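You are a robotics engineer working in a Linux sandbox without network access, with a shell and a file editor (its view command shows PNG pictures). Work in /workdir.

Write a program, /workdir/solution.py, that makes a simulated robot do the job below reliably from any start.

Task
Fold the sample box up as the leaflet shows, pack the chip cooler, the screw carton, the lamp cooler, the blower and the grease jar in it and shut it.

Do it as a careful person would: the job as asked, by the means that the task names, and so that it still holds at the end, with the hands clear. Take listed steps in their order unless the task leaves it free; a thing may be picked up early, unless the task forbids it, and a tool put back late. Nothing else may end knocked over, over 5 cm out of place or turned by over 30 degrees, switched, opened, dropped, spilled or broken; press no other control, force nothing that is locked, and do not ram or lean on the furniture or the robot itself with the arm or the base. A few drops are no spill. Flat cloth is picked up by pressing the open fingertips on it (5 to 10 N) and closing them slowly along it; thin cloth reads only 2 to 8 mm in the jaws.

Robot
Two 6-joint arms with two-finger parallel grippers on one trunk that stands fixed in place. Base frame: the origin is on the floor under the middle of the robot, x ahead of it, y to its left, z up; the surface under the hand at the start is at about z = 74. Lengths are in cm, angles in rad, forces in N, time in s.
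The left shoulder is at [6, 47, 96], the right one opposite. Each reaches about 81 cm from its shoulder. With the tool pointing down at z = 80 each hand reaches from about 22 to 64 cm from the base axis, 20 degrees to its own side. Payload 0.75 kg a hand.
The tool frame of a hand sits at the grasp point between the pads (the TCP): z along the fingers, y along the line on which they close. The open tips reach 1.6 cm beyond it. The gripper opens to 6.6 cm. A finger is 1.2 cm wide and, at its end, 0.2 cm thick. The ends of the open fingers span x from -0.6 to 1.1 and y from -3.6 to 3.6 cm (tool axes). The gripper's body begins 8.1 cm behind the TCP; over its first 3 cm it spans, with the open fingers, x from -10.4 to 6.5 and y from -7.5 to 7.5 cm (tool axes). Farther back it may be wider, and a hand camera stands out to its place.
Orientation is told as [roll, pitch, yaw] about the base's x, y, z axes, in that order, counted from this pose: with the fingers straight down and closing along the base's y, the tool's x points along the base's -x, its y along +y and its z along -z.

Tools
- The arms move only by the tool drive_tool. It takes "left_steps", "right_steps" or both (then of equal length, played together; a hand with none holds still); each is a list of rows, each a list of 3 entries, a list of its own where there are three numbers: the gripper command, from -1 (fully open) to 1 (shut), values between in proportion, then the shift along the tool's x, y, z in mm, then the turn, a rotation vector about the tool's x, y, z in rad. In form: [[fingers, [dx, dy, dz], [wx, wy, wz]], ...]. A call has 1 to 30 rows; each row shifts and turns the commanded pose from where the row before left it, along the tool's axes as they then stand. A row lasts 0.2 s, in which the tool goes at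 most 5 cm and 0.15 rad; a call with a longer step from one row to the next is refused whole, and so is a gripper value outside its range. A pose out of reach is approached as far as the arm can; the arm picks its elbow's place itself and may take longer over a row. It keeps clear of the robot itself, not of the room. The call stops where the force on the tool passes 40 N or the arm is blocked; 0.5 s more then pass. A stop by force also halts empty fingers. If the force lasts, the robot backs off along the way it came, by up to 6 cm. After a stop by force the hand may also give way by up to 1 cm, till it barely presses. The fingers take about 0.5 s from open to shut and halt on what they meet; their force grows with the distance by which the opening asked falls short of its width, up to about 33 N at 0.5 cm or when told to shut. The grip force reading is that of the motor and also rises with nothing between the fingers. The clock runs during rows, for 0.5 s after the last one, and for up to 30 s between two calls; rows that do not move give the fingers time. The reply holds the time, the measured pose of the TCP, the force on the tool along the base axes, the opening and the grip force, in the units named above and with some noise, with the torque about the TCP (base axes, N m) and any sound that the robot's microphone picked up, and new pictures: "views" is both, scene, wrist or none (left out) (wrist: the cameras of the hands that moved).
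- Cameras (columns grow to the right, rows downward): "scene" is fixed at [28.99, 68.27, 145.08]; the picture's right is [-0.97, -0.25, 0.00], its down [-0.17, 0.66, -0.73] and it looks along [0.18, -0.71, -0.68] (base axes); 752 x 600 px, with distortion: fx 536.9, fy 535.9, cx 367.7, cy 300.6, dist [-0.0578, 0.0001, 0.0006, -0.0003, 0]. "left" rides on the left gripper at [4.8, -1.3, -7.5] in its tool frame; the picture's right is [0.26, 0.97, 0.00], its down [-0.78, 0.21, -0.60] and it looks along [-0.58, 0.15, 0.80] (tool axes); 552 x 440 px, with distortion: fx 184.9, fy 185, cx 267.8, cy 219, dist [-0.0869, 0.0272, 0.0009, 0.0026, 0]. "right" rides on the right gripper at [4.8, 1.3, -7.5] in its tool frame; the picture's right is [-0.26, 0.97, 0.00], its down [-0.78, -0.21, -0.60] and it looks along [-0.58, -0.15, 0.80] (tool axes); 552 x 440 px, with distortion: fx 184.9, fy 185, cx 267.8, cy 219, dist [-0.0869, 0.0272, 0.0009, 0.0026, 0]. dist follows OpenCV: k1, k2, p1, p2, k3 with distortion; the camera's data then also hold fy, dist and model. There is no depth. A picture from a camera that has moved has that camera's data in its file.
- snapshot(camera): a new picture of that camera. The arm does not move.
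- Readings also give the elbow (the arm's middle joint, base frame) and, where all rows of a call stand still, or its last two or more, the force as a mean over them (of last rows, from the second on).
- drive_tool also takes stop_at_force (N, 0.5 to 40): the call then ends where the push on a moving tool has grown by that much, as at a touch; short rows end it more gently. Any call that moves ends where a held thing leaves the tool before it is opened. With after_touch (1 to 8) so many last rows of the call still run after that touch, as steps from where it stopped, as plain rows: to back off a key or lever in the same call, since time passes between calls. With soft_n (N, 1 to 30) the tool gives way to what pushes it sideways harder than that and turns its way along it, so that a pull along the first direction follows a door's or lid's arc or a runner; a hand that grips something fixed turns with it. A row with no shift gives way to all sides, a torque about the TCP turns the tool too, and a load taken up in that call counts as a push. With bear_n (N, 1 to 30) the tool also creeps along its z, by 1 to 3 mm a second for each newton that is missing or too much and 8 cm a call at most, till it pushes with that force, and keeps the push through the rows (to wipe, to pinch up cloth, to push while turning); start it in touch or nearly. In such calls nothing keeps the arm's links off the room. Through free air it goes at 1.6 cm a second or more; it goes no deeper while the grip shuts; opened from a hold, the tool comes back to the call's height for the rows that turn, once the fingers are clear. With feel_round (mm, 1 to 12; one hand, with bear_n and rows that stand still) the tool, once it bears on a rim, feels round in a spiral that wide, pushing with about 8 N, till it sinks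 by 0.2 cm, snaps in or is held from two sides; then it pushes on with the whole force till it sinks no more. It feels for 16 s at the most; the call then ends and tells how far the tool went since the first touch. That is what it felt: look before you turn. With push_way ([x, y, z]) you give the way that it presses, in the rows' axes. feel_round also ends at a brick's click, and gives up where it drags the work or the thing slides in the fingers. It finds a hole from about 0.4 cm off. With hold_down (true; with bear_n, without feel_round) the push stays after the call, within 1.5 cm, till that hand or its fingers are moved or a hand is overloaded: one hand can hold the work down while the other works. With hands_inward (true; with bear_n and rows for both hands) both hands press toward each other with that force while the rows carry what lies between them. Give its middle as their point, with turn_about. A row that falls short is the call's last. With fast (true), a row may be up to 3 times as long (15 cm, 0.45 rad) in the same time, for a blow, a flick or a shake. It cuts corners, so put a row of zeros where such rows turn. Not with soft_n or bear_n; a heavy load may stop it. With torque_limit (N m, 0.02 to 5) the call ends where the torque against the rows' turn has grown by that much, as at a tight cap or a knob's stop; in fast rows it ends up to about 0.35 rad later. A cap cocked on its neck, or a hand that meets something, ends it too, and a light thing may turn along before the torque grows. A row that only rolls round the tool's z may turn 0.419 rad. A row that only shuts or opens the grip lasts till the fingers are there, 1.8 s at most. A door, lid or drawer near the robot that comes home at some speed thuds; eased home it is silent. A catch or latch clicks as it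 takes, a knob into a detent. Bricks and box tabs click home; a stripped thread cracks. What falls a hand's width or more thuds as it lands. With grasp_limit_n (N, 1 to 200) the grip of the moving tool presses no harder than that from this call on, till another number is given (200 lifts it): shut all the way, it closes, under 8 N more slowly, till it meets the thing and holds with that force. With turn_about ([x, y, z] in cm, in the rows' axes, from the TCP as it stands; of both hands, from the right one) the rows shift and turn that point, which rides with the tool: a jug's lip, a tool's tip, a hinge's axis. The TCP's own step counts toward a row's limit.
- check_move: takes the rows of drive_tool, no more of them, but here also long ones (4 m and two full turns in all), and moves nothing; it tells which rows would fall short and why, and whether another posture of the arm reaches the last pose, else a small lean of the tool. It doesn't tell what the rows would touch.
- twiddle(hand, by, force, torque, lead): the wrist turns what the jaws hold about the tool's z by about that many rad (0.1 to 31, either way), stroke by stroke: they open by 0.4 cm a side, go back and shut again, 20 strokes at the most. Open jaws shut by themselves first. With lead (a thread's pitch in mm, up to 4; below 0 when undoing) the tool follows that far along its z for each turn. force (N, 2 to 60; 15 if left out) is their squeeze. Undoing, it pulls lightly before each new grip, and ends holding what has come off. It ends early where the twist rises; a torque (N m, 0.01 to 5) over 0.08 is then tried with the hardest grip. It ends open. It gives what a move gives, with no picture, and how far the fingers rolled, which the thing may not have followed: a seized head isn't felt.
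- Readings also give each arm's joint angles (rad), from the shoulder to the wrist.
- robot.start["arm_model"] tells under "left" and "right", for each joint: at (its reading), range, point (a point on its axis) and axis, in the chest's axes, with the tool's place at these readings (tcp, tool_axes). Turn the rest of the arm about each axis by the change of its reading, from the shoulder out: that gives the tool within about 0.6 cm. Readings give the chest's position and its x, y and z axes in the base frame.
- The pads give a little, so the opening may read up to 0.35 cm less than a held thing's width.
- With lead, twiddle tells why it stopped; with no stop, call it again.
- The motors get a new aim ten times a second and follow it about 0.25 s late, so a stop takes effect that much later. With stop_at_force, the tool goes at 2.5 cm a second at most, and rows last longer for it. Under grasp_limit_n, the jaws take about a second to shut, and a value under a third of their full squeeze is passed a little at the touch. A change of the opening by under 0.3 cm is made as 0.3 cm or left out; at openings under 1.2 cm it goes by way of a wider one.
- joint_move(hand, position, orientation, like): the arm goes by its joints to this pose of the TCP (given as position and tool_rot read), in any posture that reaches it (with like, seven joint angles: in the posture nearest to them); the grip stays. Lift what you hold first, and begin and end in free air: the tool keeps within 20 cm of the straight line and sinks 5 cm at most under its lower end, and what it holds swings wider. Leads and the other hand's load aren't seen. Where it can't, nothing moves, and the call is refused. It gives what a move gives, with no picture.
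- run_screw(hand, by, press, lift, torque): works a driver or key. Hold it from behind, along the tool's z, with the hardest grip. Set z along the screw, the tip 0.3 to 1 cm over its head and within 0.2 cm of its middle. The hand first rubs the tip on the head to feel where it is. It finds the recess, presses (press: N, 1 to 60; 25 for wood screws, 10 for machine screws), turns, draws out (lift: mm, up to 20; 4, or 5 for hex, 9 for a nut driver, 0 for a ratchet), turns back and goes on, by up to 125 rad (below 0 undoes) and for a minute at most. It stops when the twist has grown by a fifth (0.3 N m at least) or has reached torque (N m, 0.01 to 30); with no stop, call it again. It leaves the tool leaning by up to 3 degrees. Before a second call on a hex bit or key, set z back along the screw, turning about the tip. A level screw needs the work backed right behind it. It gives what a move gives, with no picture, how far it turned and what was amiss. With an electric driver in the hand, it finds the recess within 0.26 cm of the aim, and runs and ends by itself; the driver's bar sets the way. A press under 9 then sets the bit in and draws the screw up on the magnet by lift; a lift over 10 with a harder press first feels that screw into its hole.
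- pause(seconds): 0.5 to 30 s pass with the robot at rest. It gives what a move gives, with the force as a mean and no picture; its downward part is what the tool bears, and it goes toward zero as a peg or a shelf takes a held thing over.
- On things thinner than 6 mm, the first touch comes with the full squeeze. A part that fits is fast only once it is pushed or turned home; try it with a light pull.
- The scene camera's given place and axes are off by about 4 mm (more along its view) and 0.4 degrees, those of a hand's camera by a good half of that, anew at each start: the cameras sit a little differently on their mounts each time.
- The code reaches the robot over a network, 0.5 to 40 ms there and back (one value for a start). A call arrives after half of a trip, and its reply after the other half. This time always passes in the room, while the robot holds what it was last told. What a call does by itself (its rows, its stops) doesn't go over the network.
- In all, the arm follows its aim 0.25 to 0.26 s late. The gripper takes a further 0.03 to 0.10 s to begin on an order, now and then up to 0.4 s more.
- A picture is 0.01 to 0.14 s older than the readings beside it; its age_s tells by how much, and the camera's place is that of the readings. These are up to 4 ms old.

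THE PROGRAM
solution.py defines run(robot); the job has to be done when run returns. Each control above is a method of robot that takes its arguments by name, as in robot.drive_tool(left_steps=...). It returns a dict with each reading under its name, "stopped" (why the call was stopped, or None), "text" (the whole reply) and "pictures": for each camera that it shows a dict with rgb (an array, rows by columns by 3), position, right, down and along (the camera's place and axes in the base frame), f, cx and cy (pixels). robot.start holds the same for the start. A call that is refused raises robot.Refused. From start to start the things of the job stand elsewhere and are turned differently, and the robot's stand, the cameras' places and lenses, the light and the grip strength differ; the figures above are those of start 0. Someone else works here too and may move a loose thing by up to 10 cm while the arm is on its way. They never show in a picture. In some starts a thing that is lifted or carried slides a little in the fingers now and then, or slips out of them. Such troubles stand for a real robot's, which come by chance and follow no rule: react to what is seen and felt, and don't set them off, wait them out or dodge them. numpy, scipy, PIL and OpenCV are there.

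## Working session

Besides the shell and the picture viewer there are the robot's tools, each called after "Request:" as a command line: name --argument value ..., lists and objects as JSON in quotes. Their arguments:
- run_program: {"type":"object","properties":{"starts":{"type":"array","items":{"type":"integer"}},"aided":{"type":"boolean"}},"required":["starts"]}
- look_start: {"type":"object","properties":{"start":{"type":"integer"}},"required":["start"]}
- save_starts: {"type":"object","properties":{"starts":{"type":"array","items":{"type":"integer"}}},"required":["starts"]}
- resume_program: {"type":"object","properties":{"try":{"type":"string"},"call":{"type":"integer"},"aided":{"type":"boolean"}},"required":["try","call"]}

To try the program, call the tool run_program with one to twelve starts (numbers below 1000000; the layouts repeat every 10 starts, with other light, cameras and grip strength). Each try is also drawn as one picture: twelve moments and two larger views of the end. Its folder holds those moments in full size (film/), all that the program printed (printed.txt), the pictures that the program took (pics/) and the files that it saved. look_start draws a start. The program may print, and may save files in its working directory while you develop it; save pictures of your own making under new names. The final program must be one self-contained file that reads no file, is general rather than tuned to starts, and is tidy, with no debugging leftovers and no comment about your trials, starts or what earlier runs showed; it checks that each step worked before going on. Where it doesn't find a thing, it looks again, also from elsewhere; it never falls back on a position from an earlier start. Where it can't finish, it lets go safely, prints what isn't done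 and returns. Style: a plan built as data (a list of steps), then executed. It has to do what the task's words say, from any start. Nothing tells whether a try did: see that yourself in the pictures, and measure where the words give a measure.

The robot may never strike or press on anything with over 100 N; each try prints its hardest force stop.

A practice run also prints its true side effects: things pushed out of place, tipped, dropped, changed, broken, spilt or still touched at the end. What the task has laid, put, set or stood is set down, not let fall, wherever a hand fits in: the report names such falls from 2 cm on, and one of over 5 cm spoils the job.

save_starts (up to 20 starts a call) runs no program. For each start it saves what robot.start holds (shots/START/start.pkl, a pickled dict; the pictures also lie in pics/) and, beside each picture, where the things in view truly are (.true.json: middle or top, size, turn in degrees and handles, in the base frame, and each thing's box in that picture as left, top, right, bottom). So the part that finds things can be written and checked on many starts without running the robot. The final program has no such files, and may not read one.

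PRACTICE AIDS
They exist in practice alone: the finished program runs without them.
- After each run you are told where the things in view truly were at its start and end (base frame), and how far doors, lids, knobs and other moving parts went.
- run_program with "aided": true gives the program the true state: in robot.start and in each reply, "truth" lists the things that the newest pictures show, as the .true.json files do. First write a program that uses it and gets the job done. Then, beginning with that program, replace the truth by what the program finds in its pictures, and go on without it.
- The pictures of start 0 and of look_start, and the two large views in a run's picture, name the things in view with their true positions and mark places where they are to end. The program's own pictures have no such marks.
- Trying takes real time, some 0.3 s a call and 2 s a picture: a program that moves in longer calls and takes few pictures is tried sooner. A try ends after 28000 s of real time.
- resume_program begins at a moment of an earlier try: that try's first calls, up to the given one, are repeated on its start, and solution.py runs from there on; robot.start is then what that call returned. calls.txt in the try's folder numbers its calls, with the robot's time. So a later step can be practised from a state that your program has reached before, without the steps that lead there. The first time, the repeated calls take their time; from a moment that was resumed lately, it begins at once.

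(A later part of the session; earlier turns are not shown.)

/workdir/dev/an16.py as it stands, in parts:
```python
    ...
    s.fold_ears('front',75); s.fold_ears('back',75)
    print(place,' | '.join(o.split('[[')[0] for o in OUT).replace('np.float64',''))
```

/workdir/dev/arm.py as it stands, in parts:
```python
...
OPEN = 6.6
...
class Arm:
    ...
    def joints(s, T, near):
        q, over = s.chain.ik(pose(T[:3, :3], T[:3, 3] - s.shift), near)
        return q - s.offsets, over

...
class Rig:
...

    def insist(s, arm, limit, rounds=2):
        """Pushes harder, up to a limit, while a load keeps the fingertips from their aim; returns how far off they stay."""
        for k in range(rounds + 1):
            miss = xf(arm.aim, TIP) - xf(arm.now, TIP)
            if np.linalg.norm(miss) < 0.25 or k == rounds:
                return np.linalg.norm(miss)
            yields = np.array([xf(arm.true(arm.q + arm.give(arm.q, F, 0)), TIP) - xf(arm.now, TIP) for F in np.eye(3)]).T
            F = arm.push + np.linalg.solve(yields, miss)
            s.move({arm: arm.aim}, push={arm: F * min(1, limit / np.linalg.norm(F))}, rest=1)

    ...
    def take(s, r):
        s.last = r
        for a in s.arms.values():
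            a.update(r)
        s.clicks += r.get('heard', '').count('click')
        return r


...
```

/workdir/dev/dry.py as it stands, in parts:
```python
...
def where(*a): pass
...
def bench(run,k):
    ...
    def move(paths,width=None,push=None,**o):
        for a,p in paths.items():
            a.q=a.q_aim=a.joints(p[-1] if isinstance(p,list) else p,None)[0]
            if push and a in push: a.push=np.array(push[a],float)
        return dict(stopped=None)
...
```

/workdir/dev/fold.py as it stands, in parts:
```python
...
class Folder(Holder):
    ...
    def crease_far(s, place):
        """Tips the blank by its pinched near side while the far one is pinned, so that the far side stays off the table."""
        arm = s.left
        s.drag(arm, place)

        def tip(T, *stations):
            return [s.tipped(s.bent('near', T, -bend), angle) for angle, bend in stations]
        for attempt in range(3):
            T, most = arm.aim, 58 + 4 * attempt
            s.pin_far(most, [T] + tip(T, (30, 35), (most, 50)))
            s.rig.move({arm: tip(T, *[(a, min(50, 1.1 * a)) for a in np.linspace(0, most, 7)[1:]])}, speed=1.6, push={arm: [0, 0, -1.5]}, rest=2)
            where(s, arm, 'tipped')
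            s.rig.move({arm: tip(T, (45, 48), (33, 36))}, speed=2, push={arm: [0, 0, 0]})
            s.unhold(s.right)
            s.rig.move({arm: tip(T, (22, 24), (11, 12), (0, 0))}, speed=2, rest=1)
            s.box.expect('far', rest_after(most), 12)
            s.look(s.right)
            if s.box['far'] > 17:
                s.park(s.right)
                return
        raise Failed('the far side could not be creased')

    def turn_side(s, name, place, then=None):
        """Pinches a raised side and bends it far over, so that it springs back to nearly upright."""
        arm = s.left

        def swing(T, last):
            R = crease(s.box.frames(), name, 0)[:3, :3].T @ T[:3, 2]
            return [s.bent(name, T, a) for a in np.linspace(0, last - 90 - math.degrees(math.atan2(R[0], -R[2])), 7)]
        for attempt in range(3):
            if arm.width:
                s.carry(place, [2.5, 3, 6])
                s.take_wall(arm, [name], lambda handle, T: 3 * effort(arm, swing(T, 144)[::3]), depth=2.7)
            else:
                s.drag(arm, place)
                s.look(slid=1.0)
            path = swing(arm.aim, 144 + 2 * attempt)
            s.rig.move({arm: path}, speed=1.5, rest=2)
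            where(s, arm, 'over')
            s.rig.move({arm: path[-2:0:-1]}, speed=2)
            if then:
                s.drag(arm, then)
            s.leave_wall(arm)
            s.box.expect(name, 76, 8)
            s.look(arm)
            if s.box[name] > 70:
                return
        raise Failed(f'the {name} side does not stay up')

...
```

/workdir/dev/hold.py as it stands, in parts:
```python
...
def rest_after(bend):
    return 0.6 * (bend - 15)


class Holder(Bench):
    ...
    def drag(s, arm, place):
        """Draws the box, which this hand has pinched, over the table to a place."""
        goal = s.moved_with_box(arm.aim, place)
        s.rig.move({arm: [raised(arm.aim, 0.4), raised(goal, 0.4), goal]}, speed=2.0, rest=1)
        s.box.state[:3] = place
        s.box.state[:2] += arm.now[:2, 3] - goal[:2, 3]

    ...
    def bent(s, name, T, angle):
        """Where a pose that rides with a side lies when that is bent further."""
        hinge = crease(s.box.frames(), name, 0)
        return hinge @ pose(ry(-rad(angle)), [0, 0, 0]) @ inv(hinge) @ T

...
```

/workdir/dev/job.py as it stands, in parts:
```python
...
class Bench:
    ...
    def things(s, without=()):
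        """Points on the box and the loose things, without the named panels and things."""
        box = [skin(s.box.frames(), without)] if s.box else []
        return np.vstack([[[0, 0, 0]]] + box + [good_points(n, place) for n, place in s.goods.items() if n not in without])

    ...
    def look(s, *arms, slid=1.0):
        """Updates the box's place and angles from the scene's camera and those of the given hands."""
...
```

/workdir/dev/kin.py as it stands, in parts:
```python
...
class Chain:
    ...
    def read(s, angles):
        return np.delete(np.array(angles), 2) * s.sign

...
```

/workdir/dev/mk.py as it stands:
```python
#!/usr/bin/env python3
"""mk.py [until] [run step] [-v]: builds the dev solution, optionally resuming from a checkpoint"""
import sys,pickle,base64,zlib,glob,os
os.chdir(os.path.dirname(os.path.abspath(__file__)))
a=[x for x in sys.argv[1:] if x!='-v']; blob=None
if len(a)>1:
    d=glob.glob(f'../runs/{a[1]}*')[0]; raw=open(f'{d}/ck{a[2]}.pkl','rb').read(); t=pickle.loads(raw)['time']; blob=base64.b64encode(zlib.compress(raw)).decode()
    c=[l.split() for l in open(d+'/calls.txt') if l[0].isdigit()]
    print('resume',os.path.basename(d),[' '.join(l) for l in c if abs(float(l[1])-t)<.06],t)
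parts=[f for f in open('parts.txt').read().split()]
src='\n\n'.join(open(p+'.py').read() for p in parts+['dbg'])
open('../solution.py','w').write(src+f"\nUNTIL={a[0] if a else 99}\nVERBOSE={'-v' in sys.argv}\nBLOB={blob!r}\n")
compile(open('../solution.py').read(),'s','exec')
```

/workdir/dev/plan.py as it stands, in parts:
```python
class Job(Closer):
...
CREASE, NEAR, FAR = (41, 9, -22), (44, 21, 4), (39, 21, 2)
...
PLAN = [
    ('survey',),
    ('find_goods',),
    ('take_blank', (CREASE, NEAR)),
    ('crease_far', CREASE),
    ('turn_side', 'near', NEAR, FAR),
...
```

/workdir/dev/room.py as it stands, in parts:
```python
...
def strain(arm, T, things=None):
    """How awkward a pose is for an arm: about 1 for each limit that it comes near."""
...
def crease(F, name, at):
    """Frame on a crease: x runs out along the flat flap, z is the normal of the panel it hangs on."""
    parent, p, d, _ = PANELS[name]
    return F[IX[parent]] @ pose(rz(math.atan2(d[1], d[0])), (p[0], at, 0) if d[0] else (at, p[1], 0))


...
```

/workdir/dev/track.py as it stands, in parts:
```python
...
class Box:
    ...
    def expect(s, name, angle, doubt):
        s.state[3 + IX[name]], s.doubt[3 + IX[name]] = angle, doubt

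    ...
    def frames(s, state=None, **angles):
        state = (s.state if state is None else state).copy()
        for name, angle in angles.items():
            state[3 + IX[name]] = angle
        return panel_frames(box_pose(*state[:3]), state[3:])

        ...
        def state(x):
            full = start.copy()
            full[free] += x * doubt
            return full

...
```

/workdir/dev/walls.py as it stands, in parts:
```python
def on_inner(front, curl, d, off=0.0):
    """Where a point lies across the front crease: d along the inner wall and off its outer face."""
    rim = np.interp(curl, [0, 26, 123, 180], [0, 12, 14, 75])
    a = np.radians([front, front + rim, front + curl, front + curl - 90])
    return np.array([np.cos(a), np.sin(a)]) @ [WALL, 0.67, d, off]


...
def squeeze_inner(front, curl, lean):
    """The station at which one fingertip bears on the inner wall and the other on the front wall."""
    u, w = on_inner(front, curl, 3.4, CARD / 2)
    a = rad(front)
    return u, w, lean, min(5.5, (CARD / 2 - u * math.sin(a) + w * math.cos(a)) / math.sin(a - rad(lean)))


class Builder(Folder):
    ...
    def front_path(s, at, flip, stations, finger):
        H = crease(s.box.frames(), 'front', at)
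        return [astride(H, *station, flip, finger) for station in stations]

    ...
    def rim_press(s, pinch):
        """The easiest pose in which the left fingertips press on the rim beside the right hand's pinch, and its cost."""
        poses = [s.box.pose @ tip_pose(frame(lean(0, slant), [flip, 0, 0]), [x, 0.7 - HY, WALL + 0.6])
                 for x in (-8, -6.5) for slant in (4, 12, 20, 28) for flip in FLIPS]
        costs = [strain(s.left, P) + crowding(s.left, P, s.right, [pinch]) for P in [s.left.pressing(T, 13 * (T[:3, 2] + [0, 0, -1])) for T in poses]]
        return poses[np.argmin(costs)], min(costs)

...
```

View /tmp/m.png

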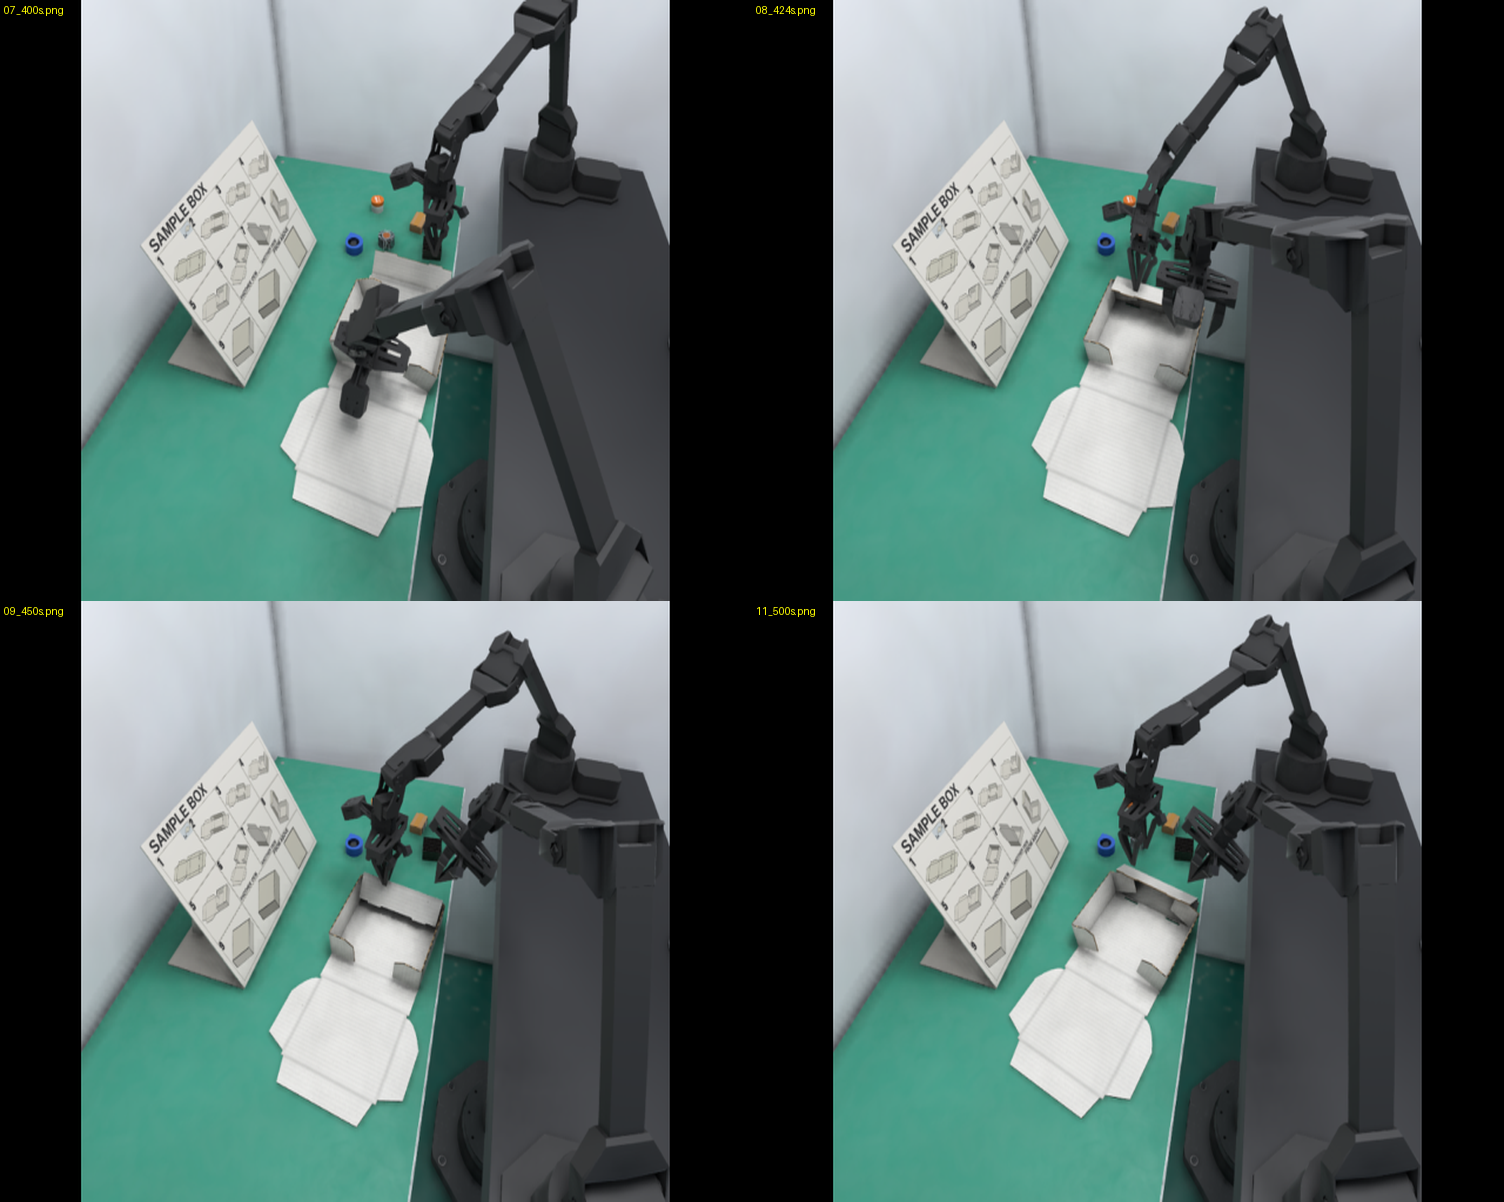

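```bash
cd /workdir/runs; for d in 088_start* 090_start* 087* 086*; do echo $d; grep -A1 -E "^[0-9]+ over l tip" $d/notes.txt | sed 's/np.float64//g; s/  */ /g' | grep -v '^--' | sed -E 's/tip\[[^]]*\] //; s/look#[0-9]+ [0-9]+ [0-9.]+ .*\| d\[[^]]*\]/rest/' | cut -c1-110; done
```

```text
088_start0
167 over l err[-0.1 0. 0.1] gap0.24 g32.7 F[-17. 10. 8.] n139 f24 nF-5 fF1 nB-4 [44.4 21. 2. ] 
174 rest n72 f24 fF1 nB-1
229 over l err[-0. -0.1 0.4] gap0.36 g10.9 F[-1. -2. 9.] n71 f136 fF-2 nB-1 fB-2 fW1 [38.7 21. 1. ] 
234 rest n71 f70 fF-1 nB-1 fB-1 fW1
088_start2
184 over l err[-0.1 0.1 0. ] gap0.23 g33.2 F[-17. 8. 7.] n139 f24 nF-5 fF1 nB-4 K-1 [44.4 20.5 2. ] 
191 rest n72 f24 fF1
258 over l err[0.2 0. 0.3] gap0.26 g32.6 F[ 3. -1. 6.] n71 f139 fF-4 fB-5 fW1 [39.1 21. 3. ] 
263 rest n71 f72 fB-1 fW1
088_start4
171 over l err[-0.1 0. 0.1] gap0.25 g33.2 F[-15. 6. 7.] n138 f24 nF-5 fF1 nB-4 [43.9 20.5 1. ] 
178 rest n72 f24 fF1
244 over l err[ 0.2 -0. 0.2] gap0.25 g33.4 F[ 5. -2. 6.] n71 f139 fF-5 fB-5 fW1 [38.8 20.3 2. ] 
250 rest n71 f72 fB-1 fW1
088_start5
268 over l err[-0.1 0. -0. ] gap0.26 g25.0 F[-16. 6. 6.] n138 f24 nF-4 fF1 nB-4 [44. 20.5 1. ] 
275 rest n72 f24 fF1
356 over l err[0.2 0. 0.3] gap0.26 g24.7 F[ 1. -0. 9.] n70 f138 fF-4 fB-4 fW1 [37.4 21.5 -2. ] 
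362 rest n70 f72 fB-1 fW1
088_start7
278 over l err[-0.1 0.1 0.1] gap0.25 g31.2 F[-16. 8. 7.] n138 f24 nF-5 fF1 nB-4 [44.1 20.6 1. ] 
286 rest n72 f24 fF1
366 over l err[ 0.3 -0.2 0.5] gap0.38 g10.9 F[-1. 0. 10.] n71 f136 fF-2 fB-2 fW1 [38.8 20.3 2. ] 
372 rest n71 f71 fF-1 fB-1 fW1
088_start8
249 over l err[-0. -0. 0.1] gap0.25 g28.7 F[-12. 4. 5.] n138 f24 nF-4 fF1 nB-4 [44.5 20.5 2. ] 
256 rest n72 f24 fF1
284 over l err[ 0.7 -0.6 2.1] gap1.35 g28.7 F[-12. 6. 32.] n71 f102 fW1 [36.3 20.8 2. ] 
290 rest n71 f51 fW1
325 over l err[ 0.3 -0.4 0.7] gap0.29 g28.3 F[-1. -1. 10.] n71 f140 fF-6 fB-6 fW1 [39.5 20.1 1. ] 
331 rest n71 f74 fB-1 fW1
090_start5
181 over l err[-0.1 0. 0.1] gap0.26 g24.9 F[-15. 6. 7.] n138 f24 nF-4 fF1 nB-3 [44.2 20.5 0. ] 
188 rest n72 f24 fF1
214 over l err[0.2 0.1 0.2] gap0.3 g25.0 F[ 3. -0. 7.] n71 f138 fF-3 fB-4 fW1 [38. 21.1 3. ] 
219 rest n71 f72 fF-1 fB-1 fW1
090_start6
185 over l err[-0.1 0.1 0.1] gap0.28 g24.9 F[-16. 7. 6.] n138 f24 nF-4 fF1 nB-3 K-1 [44.1 20.6 1. ] 
193 rest n72 f24 fF1
265 over l err[0.2 0. 0.4] gap0.28 g24.8 F[ 5. -4. 5.] n70 f138 fF-4 fB-4 fW1 [38.3 20.8 3. ] 
271 rest n70 f72 fW1
281 over l err[0.2 0.1 0.3] gap0.28 g24.8 F[ 4. -3. 5.] n70 f139 fF-5 fB-5 fW1 [37.4 20.9 3. ] 
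287 rest n70 f76 fB-1 fW1
297 over l err[ 0.3 -0. 0.4] gap0.34 g24.8 F[ 4. -1. 11.] n70 f140 fF-10 fB-10 fW1 [36.5 20.9 4. ] 
304 rest n70 f79 fB-1 fW1
090_start7
193 over l err[0. 0.1 0.2] gap0.23 g31.6 F[-18. 8. 6.] n138 f24 nF-4 fF1 nB-4 F1 K-1 [44.5 20.5 1. ] 
200 rest n72 f24 nF-1 fF1
227 over l err[0.1 0.1 0.3] gap0.4 g9.0 F[ 2. -1. 6.] n71 f135 nF-1 fW1 [37.6 21.5 3. ] 
233 rest n71 f70 nF-1 fF-1 fB-1 fW1
090_start8
186 over l err[-0.1 -0. 0. ] gap0.25 g28.7 F[-16. 8. 6.] n138 f24 nF-4 fF1 nB-4 [44.6 20.7 2. ] 
192 rest n72 f24 fF1
218 over l err[ 0.3 -0.3 0.5] gap0.25 g29.0 F[-2. 1. 12.] n71 f139 fF-5 fB-5 fW1 [38.9 20.5 3. ] 
224 rest n71 f72 fF-1 fB-1 fW1
087_start4
086_start1
178 over l err[-0. 0. 0.1] gap0.27 g26.3 F[-17. 8. 6.] n138 f24 nF-4 fF1 nB-4 [44.4 20.7 2. ] 
185 rest n72 f24 fF1
219 over l err[ 0.1 -0.2 0.5] gap0.27 g25.9 F[-0. -0. 9.] n71 f139 fF-4 fB-4 fW1 [39.4 21.2 3. ] 
225 rest n71 f73 fF-1 fB-1 fW1
086_start4
223 over l err[ 0. 0.1 -0. ] gap0.25 g32.9 F[-18. 8. 6.] n139 f24 nF-5 fF1 nB-4 [44.1 20.3 1. ] 
230 rest n72 f24 fF1
283 over l err[0.1 0. 0.1] gap0.25 g33.1 F[ 3. -2. 6.] n71 f138 fF-4 fB-4 fW1 [36.6 21.2 2. ] 
289 rest n71 f73 fB-1 fW1
086_start8
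207 over l err[-0.2 -0.2 0.2] gap0.27 g28.8 F[-15. 7. 7.] n138 f19 nF-4 fF1 nB-4 [43. 20.5 4. ] 
214 rest n72 f19 fF1
086_start9
187 over l err[0.1 0.1 0. ] gap0.26 g28.4 F[-16. 8. 6.] n138 f24 nF-4 fF1 nB-4 [44.1 20.9 2. ] 
194 rest n72 f24 nF-1 fF1
229 over l err[ 0.3 -0.4 0.9] gap0.29 g27.8 F[-4. -1. 15.] n71 f138 nF-1 fF-3 fB-3 fW1 [37.6 21.3 4. ] 
235 rest n71 f72 nF-1 fF-1 fB-1 fW1
```

```bash
cd /workdir/dev; W=170 ./n 092 | sed -E 's/tip\[[^]]*\] //' | head -60; ls ../runs | head -60 | tr '\n' ' '
```

```text
/workdir/runs/092_start0
253 == 8 fold_ears front 88
253 ear far_front (-1, 4, 44) 4.0
253 ear near_front (1, 0, 30) 0.2
253 press left 0.0 tilt 10 gap 4.6
256 look#0 297 0.95 [40. 9.5 0.8] n73 f71 | d[-0.3 -0.3 -0.2] n72 f70 fF-1 nB-1 fB-1 fW1
260 held l err[0.1 0.1 -0.1] gap0.0 g25.8 F[5. -2. 21.] n72 f70 fF-1 nB-1 fB-1 fW1 [40.3 9.8 1.] 
270 far_front r err[-0. -0.1 -0.] gap5.44 g0.1 F[-12. -13. 5.] o22/76.02 n72 f68 fF115 nB-1 fB-1 fW1 [40.3 9.8 1.] 
276 round r err[-0. -0.1 0.] gap5.6 g0.0 F[-17. -14. 5.] o22/76.02 n72 f66 fF115 fB-1 fW1 [40.3 9.8 1.] 
278 squeezed r err[0.5 -0.3 0.2] gap1.24 g1.5 F[2. -0. 4.] o22/76.02 n72 f89 fF167 fB-1 fW1 [40.3 9.8 1.] 
280 look#1 274 0.79 [40.1 9.5 1.1] n72 f70 fF85 | d[-0.2 -0.3 0.1] n72 f69 fF87 fB-1 fW1
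287 near_front r err[-0. -0.3 0.1] gap5.36 g0.1 F[-10. -14. 3.] o22/76.02 n70 f69 nF115 fF87 fB-1 fW1 [40.3 9.8 1.] 
293 round r err[0. -0.2 0.1] gap5.6 g0.3 F[-7. -14. 4.] o21/76.02 n68 f69 nF115 fF87 fB-1 fW1 [40.3 9.8 1.] 
296 squeezed r err[-0.1 -0.1 0.1] gap1.16 g1.7 F[-8. -12. 5.] o21/76.02 n88 f69 nF168 fF87 fB-1 fW1 [40.3 9.8 1.] 
298 look#2 296 0.84 [40.1 9.6 1.] n70 f71 nF88 fF87 | d[-0.2 -0.2 0.] n69 f69 nF89 fF87 fB-1 fW1
301 == 9 fold_ears back 88
301 ear far_back (-1, 0, 30) 0.1
301 ear near_back (1, 0, 30) 0.8
301 press right 0.5 tilt 34 gap 2.4
306 look#3 281 0.90 [40.1 9.6 1.] n70 f69 nF88 fF87 | d[-0.2 -0.3 0.] n69 f69 nF89 fF87 fB-1 fW1
310 held r err[0.1 -0.1 0.] gap0.0 g23.4 F[5. 6. 15.] n69 f69 nF89 fF87 fB-1 fW1 [40.3 9.9 1.] 
316 far_back l err[0. 0.3 -0.] gap5.44 g0.1 F[-6. 4. 6.] o17/75.74 n69 f68 nF89 fF87 fB116 fW1 [40.3 9.9 1.] 
321 round l err[0.2 0.2 -0.2] gap5.6 g0.3 F[-14. 6. 5.] o17/75.74 n69 f65 nF89 fF87 fB119 fW1 [40.3 9.8 1.] 
324 squeezed l err[0.2 0.3 -0.1] gap1.32 g1.1 F[7. -1. 4.] o17/75.74 n69 f86 nF89 fF87 fB167 fW1 [40.3 9.8 1.] 
326 look#4 428 0.93 [40. 9.6 0.9] n69 f68 nF90 fF87 fB87 | d[-0.3 -0.2 -0.1] n69 f67 nF89 fF87 fB87 fW1
333 near_back l err[0.1 0.3 -0.1] gap5.36 g0.0 F[-8. 7. 4.] o17/75.74 n70 f67 nF89 fF87 nB116 fB87 fW1 [40.3 9.8 1.] 
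339 round l err[-0.1 0.2 -0.1] gap5.6 g0.2 F[-6. 8. 4.] o18/75.74 n67 f67 nF89 fF87 nB118 fB87 fW1 [40.3 9.8 1.] 
342 squeezed l err[-0.1 0. -0.2] gap1.2 g1.2 F[-8. 6. 4.] o17/75.74 n88 f67 nF89 fF87 nB168 fB87 fW1 [40.3 9.8 1.] 
344 look#5 326 0.90 [39.9 9.6 1.] n70 f67 nF90 fF87 nB90 fB87 | d[-0.4 -0.2 -0.] n70 f67 nF89 fF87 nB91 fB87 fW1
002_start0 003_start0 004_start0 005_start0 006_start0 007_start0 008_start0 009_start0 010_start0 011_start0 012_start0 013_start0 014_start0 015_start0 016_start0 016_start1 016_start2 017_start0 018_start0 019_start0 020_start0 021_start0 022_start0 023_start0 024_start0 025_start0 026_start1 027_start1 028_start1 029_start1 030_start1 031_start1 032_start1 033_start1 034_start1 035_start1 036_start1 037_start1 038_start1 039_start1 040_start1 041_start1 042_start1 043_start1 044_start1 045_start1 046_start1 047_start1 048_start1 049_start1 050_start1 051_start1 052_start1 053_start1 054_start1 055_start1 056_start1 057_start1 058_start1 059_start1 
```

```bash
cd /workdir/dev; cat exp.py | head -40; cat parts.txt; cat > exp.py <<'E'
def work_side(s, name, place):
    arm = s.left
    s.drag(arm, place)
    s.look(slid=1.0)
    T = arm.aim
    R = crease(s.box.frames(), name, 0)[:3, :3].T @ T[:3, 2]
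    now = 90 + math.degrees(math.atan2(R[0], -R[2]))
    def at(*angles):
        out, last = [], at.last
        for a in angles:
            out += [s.bent(name, T, x - now) for x in np.linspace(last, a, 2 + int(abs(a - last) / 12))[1:]]
            last = a
        at.last = last
        return out
    at.last = now
    for tag, angles, dwell in (('one', (144,), 0), ('dwell', (144,), 25), ('again', (144,), 0), ('small x3', (144, 110, 144, 110, 144), 0), ('big', (30, 144), 0), ('x2', (144, 75, 144), 0), ('x2', (144, 75, 144), 0), ('x2', (144, 75, 144), 0)):
        s.rig.move({arm: at(*angles)}, speed=1.5, rest=2)
        if dwell:
            s.rig.take(s.rig.robot.pause(seconds=dwell))
        where(s, arm, 'over')
        s.rig.move({arm: at(100)}, speed=1.5)
        s.rig.move({arm: at(80)}, width=OPEN, speed=0.6, rest=4, views='scene')
        where(s, arm, tag)
        s.rig.move({arm: [arm.aim] * 6}, width=np.linspace(5.5, 0, 6), grasp_limit_n=200, rest=1)
Job.work_side = work_side
PLAN[4] = ('work_side', 'near', NEAR)
E
cp parts.main parts.txt; echo exp >> parts.txt; ./mk.py 5 088_start0 4
```

```text
def fine(s,a,tag):
    q=tq(s.rig.last); H=crease(s.box.frames(),'near',0); T=inv(H)@a.now; o=xf(T,[.38,a.finger*a.gap/2,1.6]); oa=xf(inv(H)@a.aim,[.38,a.finger*a.gap/2,1.6])
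    note(tag,f"n{q[1]:.1f} f{q[2]:.1f} out{np.round(o[::2],2)} err{np.round((o-oa)[::2],2)} F{np.round(a.force)} R{np.round(s.right.force)}",np.round(TB,1))
def exp(s,variants):
    arm=s.left; stance=(3,-1)
    s.go(arm, raised(s.edge_path(*stance)[0], 7), width=OPEN, rest=1)
    s.pin_far(26, s.edge_path(*stance)[::2])
    for kind,pre in variants:
        note('--',kind,pre)
        s.box.expect('near',0,0); s.look(arm, slid=0.5)
        H=crease(s.box.frames(),'near',3); P=lambda *st: astride(H,*under_blank(*st),-1,1)
        arm.finger=-1; u=s.box.pose[:3,0]; inward=pre*u
        p0=astride(H,WALL+.8,-FLOOR,-11,OPEN,-1,1)
        s.rig.move({arm: raised(p0, 1.0)}, free=True)
        s.rig.move({arm: p0}, speed=0.4, push={arm: [0, 0, -6]})
        s.rig.move({arm: P(0,0,0,-11)}, speed=0.3, push={arm: inward + [0, 0, -4]}); fine(s,arm,'touch')
        s.rig.move({arm: P(0,0,0,-11)}, push={arm: inward})
        s.rig.move({arm: P(5,0,0.1,-15)}, speed=0.6, rest=1); fine(s,arm,'up5')
        if kind=='A':
            s.rig.move({arm: P(10,0,0.1,-20)}, speed=0.6, rest=1); fine(s,arm,'up10')
            s.rig.move({arm: P(5,0,0.1,-15)}, speed=0.6, rest=1); fine(s,arm,'dn5')
            s.rig.move({arm: P(1.5,0,0.1,-15)}, speed=0.4, rest=1); fine(s,arm,'dn1.5')
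            s.rig.move({arm: P(1.5,0,0.1,-15)}, push={arm:[0,0,0]},rest=2); fine(s,arm,'rel')
        if kind=='B':
            for k in (1,2,3,4):
                s.rig.move({arm: arm.aim,s.right:s.right.aim}, push={arm:(pre+1.5*k)*u,s.right:-(2+k)*u+[0,0,-20-k]},rest=1); fine(s,arm,f'push{pre+1.5*k}')
            s.rig.move({arm: arm.aim,s.right:s.right.aim}, push={arm:[0,0,0],s.right:[0,0,-20]},rest=1); fine(s,arm,'rel')
        s.rig.move({arm: moved(arm.aim,-1.5*u)},rest=1); fine(s,arm,'away')
        s.rig.move({arm: raised(p0,7)},rest=1)
    arm.finger=0
Job.exp=exp
PLAN[2]=('exp',[('A',8),('A',9),('B',8)])
base kin cam model arm see track goods room job hold fold walls lid pack shut plan
resume 088_start0 ['81 160.8 s drive_tool'] 160.8
```

Request:
resume_program --try "088_start0" --call 81 --aided true

```text
start 0: the program ran to its end; ended at 298 s after 40 calls; force stops 0; side effects: sample box left side is still touched; picture: runs/094_start0/film.png
truly, at the start (base frame, cm): sample box middle [41.3, 3.5, 74.1], turned 4.0 degrees; chip cooler middle [34.8, -24.4, 75.2], turned -83.0 degrees; sample box inside top [41.3, 3.7, 74.3], turned 4.0 degrees; screw carton middle [39.9, -33.1, 75.1], turned -101.0 degrees; lamp cooler middle [47.6, -24.3, 75.2], turned -84.0 degrees; blower middle [55.8, -20.5, 75.0], turned -103.0 degrees; grease jar middle [53.2, -37.1, 75.4], turned -64.0 degrees; sample box left side middle [28.6, 2.6, 74.1], turned to 0.0 degrees (shut 90.0, open 0.0); sample box front wall middle [42.1, -7.7, 74.1], turned to -0.0 degrees (shut 90.0, open 0.0); sample box left front ear middle [29.4, -8.6, 74.1], turned to -0.0 degrees (shut 90.0, open 0.0); sample box back wall middle [40.6, 14.7, 74.1],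 turned to -0.0 degrees (shut 90.0, open 0.0); sample box left back ear middle [27.9, 13.8, 74.1], turned to 0.0 degrees (shut 90.0, open 0.0); sample box wall top middle [42.3, -10.6, 74.1], turned to -0.0 degrees (shut 90.0, open 0.0); sample box inner wall middle [42.5, -13.4, 74.1], turned to -0.0 degrees (shut 90.0, open 0.0); sample box right side middle [54.0, 4.4, 74.1], turned to 0.0 degrees (shut 90.0, open 0.0); sample box right front ear middle [54.8, -6.9, 74.1], turned to -0.0 degrees (shut 90.0, open 0.0)
truly, at the end (base frame, cm): sample box middle [44.2, 20.8, 74.2], turned 3.0 degrees; chip cooler middle [34.8, -24.4, 75.2], turned -83.0 degrees; sample box inside top [44.2, 21.0, 74.3], turned 3.0 degrees; screw carton middle [39.9, -33.1, 75.1], turned -101.0 degrees; lamp cooler middle [47.6, -24.3, 75.2], turned -84.0 degrees; blower middle [55.8, -20.5, 75.0], turned -103.0 degrees; grease jar middle [53.2, -37.1, 75.4], turned -64.0 degrees; sample box left side middle [33.6, 20.2, 76.7], turned to 79.9 degrees (shut 90.0, open 0.0); sample box left back ear middle [32.9, 31.3, 76.7], turned to -1.1 degrees (shut 90.0, open 0.0); sample box left front ear middle [34.2, 9.0, 76.7], turned to -1.0 degrees (shut 90.0, open 0.0); sample box back wall middle [43.5, 32.0, 74.2], turned to -0.2 degrees (shut 90.0, open 0.0); sample box front wall middle [44.9, 9.6, 74.2], turned to 0.0 degrees (shut 90.0, open 0.0); sample box wall top middle [45.0, 6.7, 74.2], turned to 0.2 degrees (shut 90.0, open 0.0); sample box inner wall middle [45.2, 3.9, 74.2], turned to 0.0 degrees (shut 90.0, open 0.0); sample box left lid wing middle [31.2, 42.4, 74.2], turned to 0.1 degrees (shut 90.0, open 0.0); sample box right side middle [56.7, 21.6, 75.2], turned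 to 23.7 degrees (shut 90.0, open 0.0)
truly, parts that move: sample box left side turns from 90 (shut) to 0 (open) degrees: 0 at the start, 0 to 142.3 on the way, 79.9 at the end; sample box front wall turns from 90 (shut) to 0 (open) degrees: -0 at the start, -0 to 3.7 on the way, 0 at the end; sample box left front ear turns from 90 (shut) to 0 (open) degrees: -0 at the start, -13.2 to 0.1 on the way, -1 at the end; sample box back wall turns from 90 (shut) to 0 (open) degrees: -0 at the start, -1.6 to 9 on the way, -0.2 at the end; sample box left back ear turns from 90 (shut) to 0 (open) degrees: 0 at the start, -13.4 to 0 on the way, -1.1 at the end; sample box wall top turns from 90 (shut) to 0 (open) degrees: -0 at the start, -0 to 0.2 on the way, 0.2 at the end; sample box inner wall turns from 90 (shut) to 0 (open) degrees: -0 at the start, -0 to -0 on the way, 0 at the end; sample box right side turns from 90 (shut) to 0 (open) degrees: 0 at the start, 0 to 53 on the way, 23.7 at the end
```

```bash
cd /workdir/dev; W=170 ./n 094 | sed -E 's/tip\[[^]]*\] //' | head -60
```

```text
/workdir/runs/094_start0
161 == 4 work_side near (44, 21, 4)
163 look#0 185 1.00 [43.9 20.6 2.6] n74 f27 | d[-0.2 -0.4 -0.4] n73 f24 fF1 F1 K-2
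166 over l err[-0.1 0. 0.1] gap0.24 g33.1 F[-16. 9. 7.] n139 f24 nF-5 fF1 nB-5 [44.4 21. 2.] 
172 one l err[-0. 0. 0.] gap6.6 g0.1 F[10. -9. -5.] n72 f24 fF1 nB-1 [44.1 21.1 3.] 
202 over l err[0.1 -0.1 0.2] gap0.2 g32.5 F[-3. 1. 6.] n142 f24 nF-13 fF1 nB-13 [44.2 21. 3.] 
207 dwell l err[0. 0. 0.] gap6.6 g0.0 F[9. -8. -7.] n85 f24 fF1 [44.1 21. 3.] 
213 over l err[-0.1 -0.1 0.3] gap0.24 g32.5 F[-16. 9. 9.] n140 f24 nF-6 fF1 nB-6 [44.2 20.8 3.] 
218 again l err[0. -0. 0.1] gap6.6 g0.1 F[9. -8. -6.] n85 f24 fF1 [44.2 20.9 3.] 
228 over l err[-0.1 -0.1 0.3] gap0.24 g33.1 F[-18. 10. 10.] n140 f24 nF-6 nB-6 [44.1 20.7 3.] 
234 small x3 l err[-0. 0.1 0.1] gap6.6 g0.0 F[9. -9. -6.] n85 f24 [44.1 20.8 3.] 
235 ODD drive_tool {'left hand out of reach, approached as far as the arm can': "row 7 (row 7: the arm would meet the robot's body; short by 0.3 cm and 0.07 rad)"}
238 over l err[0. 0. 0.] gap0.16 g33.0 F[-1. 1. 5.] n49 f24 [44.2 20.8 3.] 
246 big l err[0.1 0.1 -0.] gap6.6 g0.1 F[8. -10. -6.] n85 f24 [44.2 20.8 3.] 
257 over l err[0. -0. 0.3] gap0.24 g32.9 F[-16. 8. 9.] n140 f24 nF-6 nB-6 [44.2 20.7 3.] 
262 x2 l err[0. -0. 0.] gap6.6 g0.1 F[7. -8. -6.] n85 f24 nF-1 [44.2 20.7 3.] 
273 over l err[-0. -0.1 0.3] gap0.24 g32.8 F[-17. 8. 8.] n139 f24 nF-5 nB-5 [44.2 20.7 3.] 
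278 x2 l err[0. -0. 0.1] gap6.6 g0.0 F[9. -9. -6.] n85 f24 nB-1 [44.2 20.7 3.] 
290 over l err[0. -0. 0.3] gap0.24 g33.2 F[-16. 9. 9.] n140 f24 nF-6 nB-6 [44.2 20.8 3.] 
295 x2 l err[0. -0.1 0.1] gap6.6 g0.0 F[8. -9. -6.] n85 f24 nB-1 [44.2 20.8 3.] 
```

```bash
cd /workdir/dev; python3 - <<'E'
import re
t=open('exp.py').read()
t=re.sub(r"for tag, angles, dwell in .*:\n", "for tag, angles, dwell in (('3', (144,), 3), ('+4', (144,), 4), ('+8', (144,), 8), ('+25', (144,), 25), ('149', (149,), 20), ('154', (154,), 20)):\n", t)
t=t.replace("s.rig.move({arm: at(100)}, speed=1.5)","s.rig.move({arm: at(105)}, speed=1.5)").replace("at(80)","at(85)")
open('exp.py','w').write(t)
E
./mk.py 5 088_start0 4
```

```text
resume 088_start0 ['81 160.8 s drive_tool'] 160.8
```

Request:
resume_program --try "088_start0" --call 81 --aided true

```text
start 0: the program ran to its end; ended at 309 s after 33 calls; force stops 1, the hardest at 40 N; side effects: sample box left side is still touched; picture: runs/095_start0/film.png
truly, at the start (base frame, cm): sample box middle [41.3, 3.5, 74.1], turned 4.0 degrees; chip cooler middle [34.8, -24.4, 75.2], turned -83.0 degrees; sample box inside top [41.3, 3.7, 74.3], turned 4.0 degrees; screw carton middle [39.9, -33.1, 75.1], turned -101.0 degrees; lamp cooler middle [47.6, -24.3, 75.2], turned -84.0 degrees; blower middle [55.8, -20.5, 75.0], turned -103.0 degrees; grease jar middle [53.2, -37.1, 75.4], turned -64.0 degrees; sample box left side middle [28.6, 2.6, 74.1], turned to 0.0 degrees (shut 90.0, open 0.0); sample box front wall middle [42.1, -7.7, 74.1], turned to -0.0 degrees (shut 90.0, open 0.0); sample box left front ear middle [29.4, -8.6, 74.1], turned to -0.0 degrees (shut 90.0, open 0.0); sample box back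 wall middle [40.6, 14.7, 74.1], turned to -0.0 degrees (shut 90.0, open 0.0); sample box left back ear middle [27.9, 13.8, 74.1], turned to 0.0 degrees (shut 90.0, open 0.0); sample box wall top middle [42.3, -10.6, 74.1], turned to -0.0 degrees (shut 90.0, open 0.0); sample box inner wall middle [42.5, -13.4, 74.1], turned to -0.0 degrees (shut 90.0, open 0.0); sample box right side middle [54.0, 4.4, 74.1], turned to 0.0 degrees (shut 90.0, open 0.0); sample box right front ear middle [54.8, -6.9, 74.1], turned to -0.0 degrees (shut 90.0, open 0.0)
truly, at the end (base frame, cm): sample box middle [44.6, 20.8, 74.2], turned 3.0 degrees; chip cooler middle [34.8, -24.4, 75.2], turned -83.0 degrees; sample box inside top [44.6, 21.0, 74.3], turned 3.0 degrees; screw carton middle [39.9, -33.1, 75.1], turned -101.0 degrees; lamp cooler middle [47.6, -24.3, 75.2], turned -84.0 degrees; blower middle [55.8, -20.5, 75.0], turned -103.0 degrees; grease jar middle [53.2, -37.1, 75.4], turned -64.0 degrees; sample box left side middle [34.2, 20.3, 76.7], turned to 84.0 degrees (shut 90.0, open 0.0); sample box left back ear middle [33.4, 31.4, 76.7], turned to -4.2 degrees (shut 90.0, open 0.0); sample box front wall middle [45.2, 9.6, 74.2], turned to 0.5 degrees (shut 90.0, open 0.0); sample box back wall middle [44.0, 32.0, 74.2], turned to 0.0 degrees (shut 90.0, open 0.0); sample box wall top middle [45.4, 6.7, 74.2], turned to 0.2 degrees (shut 90.0, open 0.0); sample box inner wall middle [45.5, 3.9, 74.3], turned to 0.0 degrees (shut 90.0, open 0.0); sample box left lid wing middle [31.8, 42.4, 74.2], turned to 0.1 degrees (shut 90.0, open 0.0); sample box right side middle [57.1, 21.5, 75.2], turned to 23.7 degrees (shut 90.0, open 0.0); sample box lid middle [43.5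, 42.7, 74.2], turned to 0.0 degrees (shut 90.0, open 0.0)
truly, parts that move: sample box left side turns from 90 (shut) to 0 (open) degrees: 0 at the start, 0 to 142.4 on the way, 84 at the end; sample box front wall turns from 90 (shut) to 0 (open) degrees: -0 at the start, -0 to 1.3 on the way, 0.5 at the end; sample box left front ear turns from 90 (shut) to 0 (open) degrees: -0 at the start, -8.8 to 0.1 on the way, -1 at the end; sample box back wall turns from 90 (shut) to 0 (open) degrees: -0 at the start, -1.6 to 1 on the way, 0 at the end; sample box left back ear turns from 90 (shut) to 0 (open) degrees: 0 at the start, -17 to 0 on the way, -4.2 at the end; sample box wall top turns from 90 (shut) to 0 (open) degrees: -0 at the start, -0 to 0.3 on the way, 0.2 at the end; sample box inner wall turns from 90 (shut) to 0 (open) degrees: -0 at the start, -0 to -0 on the way, 0 at the end; sample box right side turns from 90 (shut) to 0 (open) degrees: 0 at the start, 0 to 24.2 on the way, 23.7 at the end
```

```bash
cd /workdir/dev; W=170 ./n 095 | sed -E 's/tip\[[^]]*\] //' | head -60
```

```text
/workdir/runs/095_start0
161 == 4 work_side near (44, 21, 4)
163 look#0 183 1.00 [43.9 20.5 2.6] n74 f25 | d[-0.3 -0.4 -0.4] n73 f24 fF1 F1 K-1
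170 over l err[-0. 0. 0.] gap0.2 g33.1 F[-13. 7. 7.] n140 f24 nF-9 fF1 nB-9 [44.5 20.9 2.] 
175 3 l err[-0.1 0. -0.] gap6.6 g0.1 F[9. -8. -6.] n80 f24 fF1 nB-1 [44.2 21.1 3.] 
185 over l err[-0. -0.1 0.1] gap0.2 g32.6 F[-12. 5. 7.] n141 f24 fF1 nB-11 [44.2 21. 3.] 
190 +4 l err[0. -0. -0.1] gap6.6 g0.0 F[9. -8. -6.] n83 f24 fF1 nB-1 [44.2 21.1 3.] 
203 over l err[-0. -0. 0.] gap0.2 g32.9 F[-10. 4. 6.] n142 f24 fF1 nB-12 [44.2 21. 3.] 
208 +8 l err[-0.1 0. -0.] gap6.6 g0.0 F[10. -8. -6.] n84 f24 fF1 nB-1 [44.1 21.1 3.] 
239 over l err[-0.1 -0.1 0.] gap0.2 g33.4 F[-3. 1. 4.] n142 f24 fF1 nB-13 [44.2 20.9 3.] 
244 +25 l err[-0.1 -0.1 -0.1] gap6.6 g0.0 F[9. -8. -4.] n85 f24 fF1 nB-1 [44.2 21. 3.] 
270 over l err[0.1 -0.3 0.5] gap0.28 g32.9 F[-7. 3. 11.] n141 f24 nB-14 [44.5 20.7 3.] 
275 149 l err[-0.1 0. -0.2] gap6.6 g0.0 F[8. -8. -6.] n85 f24 [44.2 21.1 3.] 
277 STOP row 14 (left hand)
302 over l err[0. 0. -0.] gap0.24 g32.6 F[2. -2. 0.] n142 f24 nB-17 F1 [44.8 20.5 3.] 
307 154 l err[0.4 -0.3 0.7] gap6.56 g0.1 F[9. -8. -6.] n85 f24 nB-4 [44.6 20.8 3.] 
```

```bash
cd /workdir/dev; cat dry.py; cp parts.main parts.txt; python3 - <<'E'
t=open('arm.py').read()
t=t.replace('''    def insist(s, arm''','''    def dwell(s, seconds):
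        """Holds still: a crease that is kept bent for some seconds springs back less."""
        return s.take(s.robot.pause(seconds=seconds))

    def insist(s, arm''')
open('arm.py','w').write(t)
t=open('fold.py').read()
t=t.replace('''            where(s, arm, 'tipped')
''','''            s.rig.dwell(6)
            where(s, arm, 'tipped')
''')
t=t.replace("s.box.expect('far', rest_after(most), 12)","s.box.expect('far', 32, 12)")
t=t.replace('''            s.rig.move({arm: path}, speed=1.5, rest=2)
            where(s, arm, 'over')
''','''            s.rig.move({arm: path}, speed=1.5)
            s.rig.dwell(14)
            where(s, arm, 'over')
''')
t=t.replace("s.box.expect(name, 76, 8)","s.box.expect(name, 82, 8)").replace("if s.box[name] > 70:","if s.box[name] > 79:")
open('fold.py','w').write(t)
E
cat > an23.py <<'E'
from dry import *
s=bench('093_start0',12)
np.set_printoptions(precision=2,suppress=True,linewidth=200)
for place in [(39,4,-5),(42,1,-15),(42,3,-10),(40,4,-15),(40,6,-15),(42,4,-20),(38,6,-10)]:
    s.box.state[:3]=place
    for st in [(4,-1),(4,1),(1,-1),(6,-1)]:
        rise=[(*on_inner(30,45,1.3,.2),-50,0),squeeze_inner(88,60,-52),squeeze_inner(90,92,-38),squeeze_inner(90,135,-16),squeeze_inner(90,178,0)]
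        P=s.front_path(*st,rise,-1)
        q=s.right.joints(P[-1],None)
        T,c=s.rim_press(P[-1])
        print(place,st,np.array([strain(s.right,T,s.things(['front','rim','inner'])) for T in P]),q[0],round(q[1],1),'press',round(c,1))
E
python3 an23.py
```

```text
import os
HERE=os.path.dirname(os.path.abspath(__file__))
exec(open(HERE+"/off.py").read())
exec(open(HERE+"/dbg.py").read())
OUT=[]
def note(*a): OUT.append(' '.join(map(str,a)))
def where(*a): pass
tell=spotted=where
def bench(run,k):
    raw=open(rundir(run)+f'/ck{k}.pkl','rb').read()
    s,_=restore(Fake(1),base64.b64encode(zlib.compress(raw)))
    def move(paths,width=None,push=None,**o):
        for a,p in paths.items():
            a.q=a.q_aim=a.joints(p[-1] if isinstance(p,list) else p,None)[0]
            if push and a in push: a.push=np.array(push[a],float)
        return dict(stopped=None)
    s.rig.move=move; s.rig.settle=lambda a:None; s.rig.insist=lambda *a,**k:0; s.look=lambda *a,**k:1; s.go=lambda a,T,**k:move({a:T})
    for a in (s.left,s.right): a.gap=0.2
    return s
(39, 4, -5) (4, -1) [0.   0.   0.   0.03 2.26] [ 0.87  0.97  0.96 -0.02  1.19  0.96] -4.5 press 5.8
(39, 4, -5) (4, 1) [0.   0.   3.69 0.   1.84] [ 0.88  0.95  1.   -0.02  1.17 -2.17] -4.9 press 23.5
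(39, 4, -5) (1, -1) [0.04 0.   0.   0.   0.88] [ 0.92  0.9   1.1  -0.02  1.12  1.01] -6.2 press 15.3
(39, 4, -5) (6, -1) [0.02 0.   0.   0.37 3.62] [ 0.84  1.02  0.85 -0.02  1.25  0.93] -3.3 press 1.4
(42, 1, -15) (4, -1) [0.14 0.05 0.   0.   0.94] [ 0.81  0.9   1.09 -0.02  1.13  1.07] -6.1 press 1.5
(42, 1, -15) (4, 1) [0.25 0.07 3.68 0.   0.72] [ 0.82  0.89  1.12 -0.02  1.11 -2.05] -6.5 press 18.7
(42, 1, -15) (1, -1) [0.39 0.2  0.02 0.   0.25] [ 0.86  0.85  1.19 -0.02  1.08  1.12] -7.5 press 10.4
(42, 1, -15) (6, -1) [0.02 0.01 0.   0.   1.71] [ 0.78  0.94  1.01 -0.02  1.17  1.04] -5.1 press 0.3
(42, 3, -10) (4, -1) [0.   0.   0.   0.1  2.84] [ 0.83  0.99  0.91 -0.02  1.22  1.01] -3.9 press 1.4
(42, 3, -10) (4, 1) [0.   0.   2.72 0.03 2.39] [ 0.84  0.97  0.95 -0.02  1.2  -2.13] -4.4 press 18.6
(42, 3, -10) (1, -1) [0.16 0.01 0.   0.   1.33] [ 0.87  0.92  1.05 -0.02  1.15  1.05] -5.5 press 10.6
(42, 3, -10) (6, -1) [0.06 0.   0.   0.52 4.24] [ 0.8   1.05  0.8  -0.02  1.27  0.98] -2.8 press 0.0
(40, 4, -15) (4, -1) [0.29 0.12 0.01 0.   1.58] [ 0.87  0.94  1.02 -0.02  1.16  1.14] -5.2 press 5.4
(40, 4, -15) (4, 1) [0.35 0.17 2.05 0.   1.32] [ 0.89  0.92  1.05 -0.02  1.15 -1.99] -5.6 press 23.6
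(40, 4, -15) (1, -1) [0.58 0.35 0.2  0.   0.72] [ 0.92  0.89  1.12 -0.02  1.11  1.19] -6.5 press 14.9
(40, 4, -15) (6, -1) [0.13 0.04 0.   0.01 2.42] [ 0.84  0.97  0.95 -0.02  1.2   1.11] -4.3 press 1.8
(40, 6, -15) (4, -1) [0.24 0.1  0.   0.07 3.13] [ 0.9   1.    0.89 -0.02  1.23  1.16] -3.7 press 5.3
(40, 6, -15) (4, 1) [0.3  0.14 0.76 0.02 2.77] [ 0.91  0.99  0.92 -0.02  1.21 -1.97] -4.0 press 22.0
(40, 6, -15) (1, -1) [0.54 0.31 0.19 0.   1.9 ] [ 0.95  0.95  1.   -0.02  1.18  1.21] -4.9 press 13.9
(40, 6, -15) (6, -1) [0.11 0.02 0.   0.33 4.21] [ 0.86  1.05  0.8  -0.02  1.27  1.13] -2.8 press 1.9
(42, 4, -20) (4, -1) [0.52 0.28 0.16 0.   2.2 ] [ 0.86  0.96  0.97 -0.02  1.19  1.21] -4.6 press 2.0
(42, 4, -20) (4, 1) [0.62 0.35 0.95 0.   1.94] [ 0.87  0.95  0.99 -0.02  1.18 -1.92] -4.8 press 20.3
(42, 4, -20) (1, -1) [0.95 0.63 0.58 0.   1.29] [ 0.91  0.92  1.05 -0.02  1.15  1.26] -5.6 press 9.2
(42, 4, -20) (6, -1) [0.31 0.13 0.02 0.05 3.03] [ 0.82  1.    0.9  -0.02  1.22  1.18] -3.8 press 0.2
(38, 6, -10) (4, -1) [0.08 0.02 0.   0.02 2.47] [ 0.92  0.98  0.94 -0.02  1.2   1.09] -4.3 press 10.1
(38, 6, -10) (4, 1) [0.11 0.05 1.87 0.   2.11] [ 0.93  0.96  0.98 -0.02  1.19 -2.04] -4.6 press 27.6
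(38, 6, -10) (1, -1) [0.25 0.15 0.02 0.   1.25] [ 0.96  0.92  1.06 -0.02  1.14  1.14] -5.6 press 19.5
(38, 6, -10) (6, -1) [0.02 0.   0.   0.23 3.59] [ 0.88  1.02  0.85 -0.02  1.25  1.06] -3.3 press 4.6
```

```bash
cd /workdir/dev; ./mk.py 14; cat sm
```

```text
#!/usr/bin/env python3
"""sm RUN: one line a start: time of each step, stops, failure"""
import sys,glob,re
for d in sorted(glob.glob(f'/workdir/runs/{sys.argv[1]}*')):
    L=open(d+'/notes.txt').read().splitlines(); out=[]; steps=[(i,l) for i,l in enumerate(L) if ' == ' in l]
    for (i,l),(j,m) in zip(steps,steps[1:]+[(len(L),L[-1])]):
        st=sum('STOP row' in x or 'STOP stopped' in x for x in L[i:j] if 'left the tool' not in x)
        out.append(f"{l.split()[2]}:{int(m.split()[0])-int(l.split()[0])}"+'!'*st)
    p=open(d+'/printed.txt').read().strip().splitlines()
    print(d.split('/')[-1],' '.join(out[2:]),p[-1][:90] if p else '')
```

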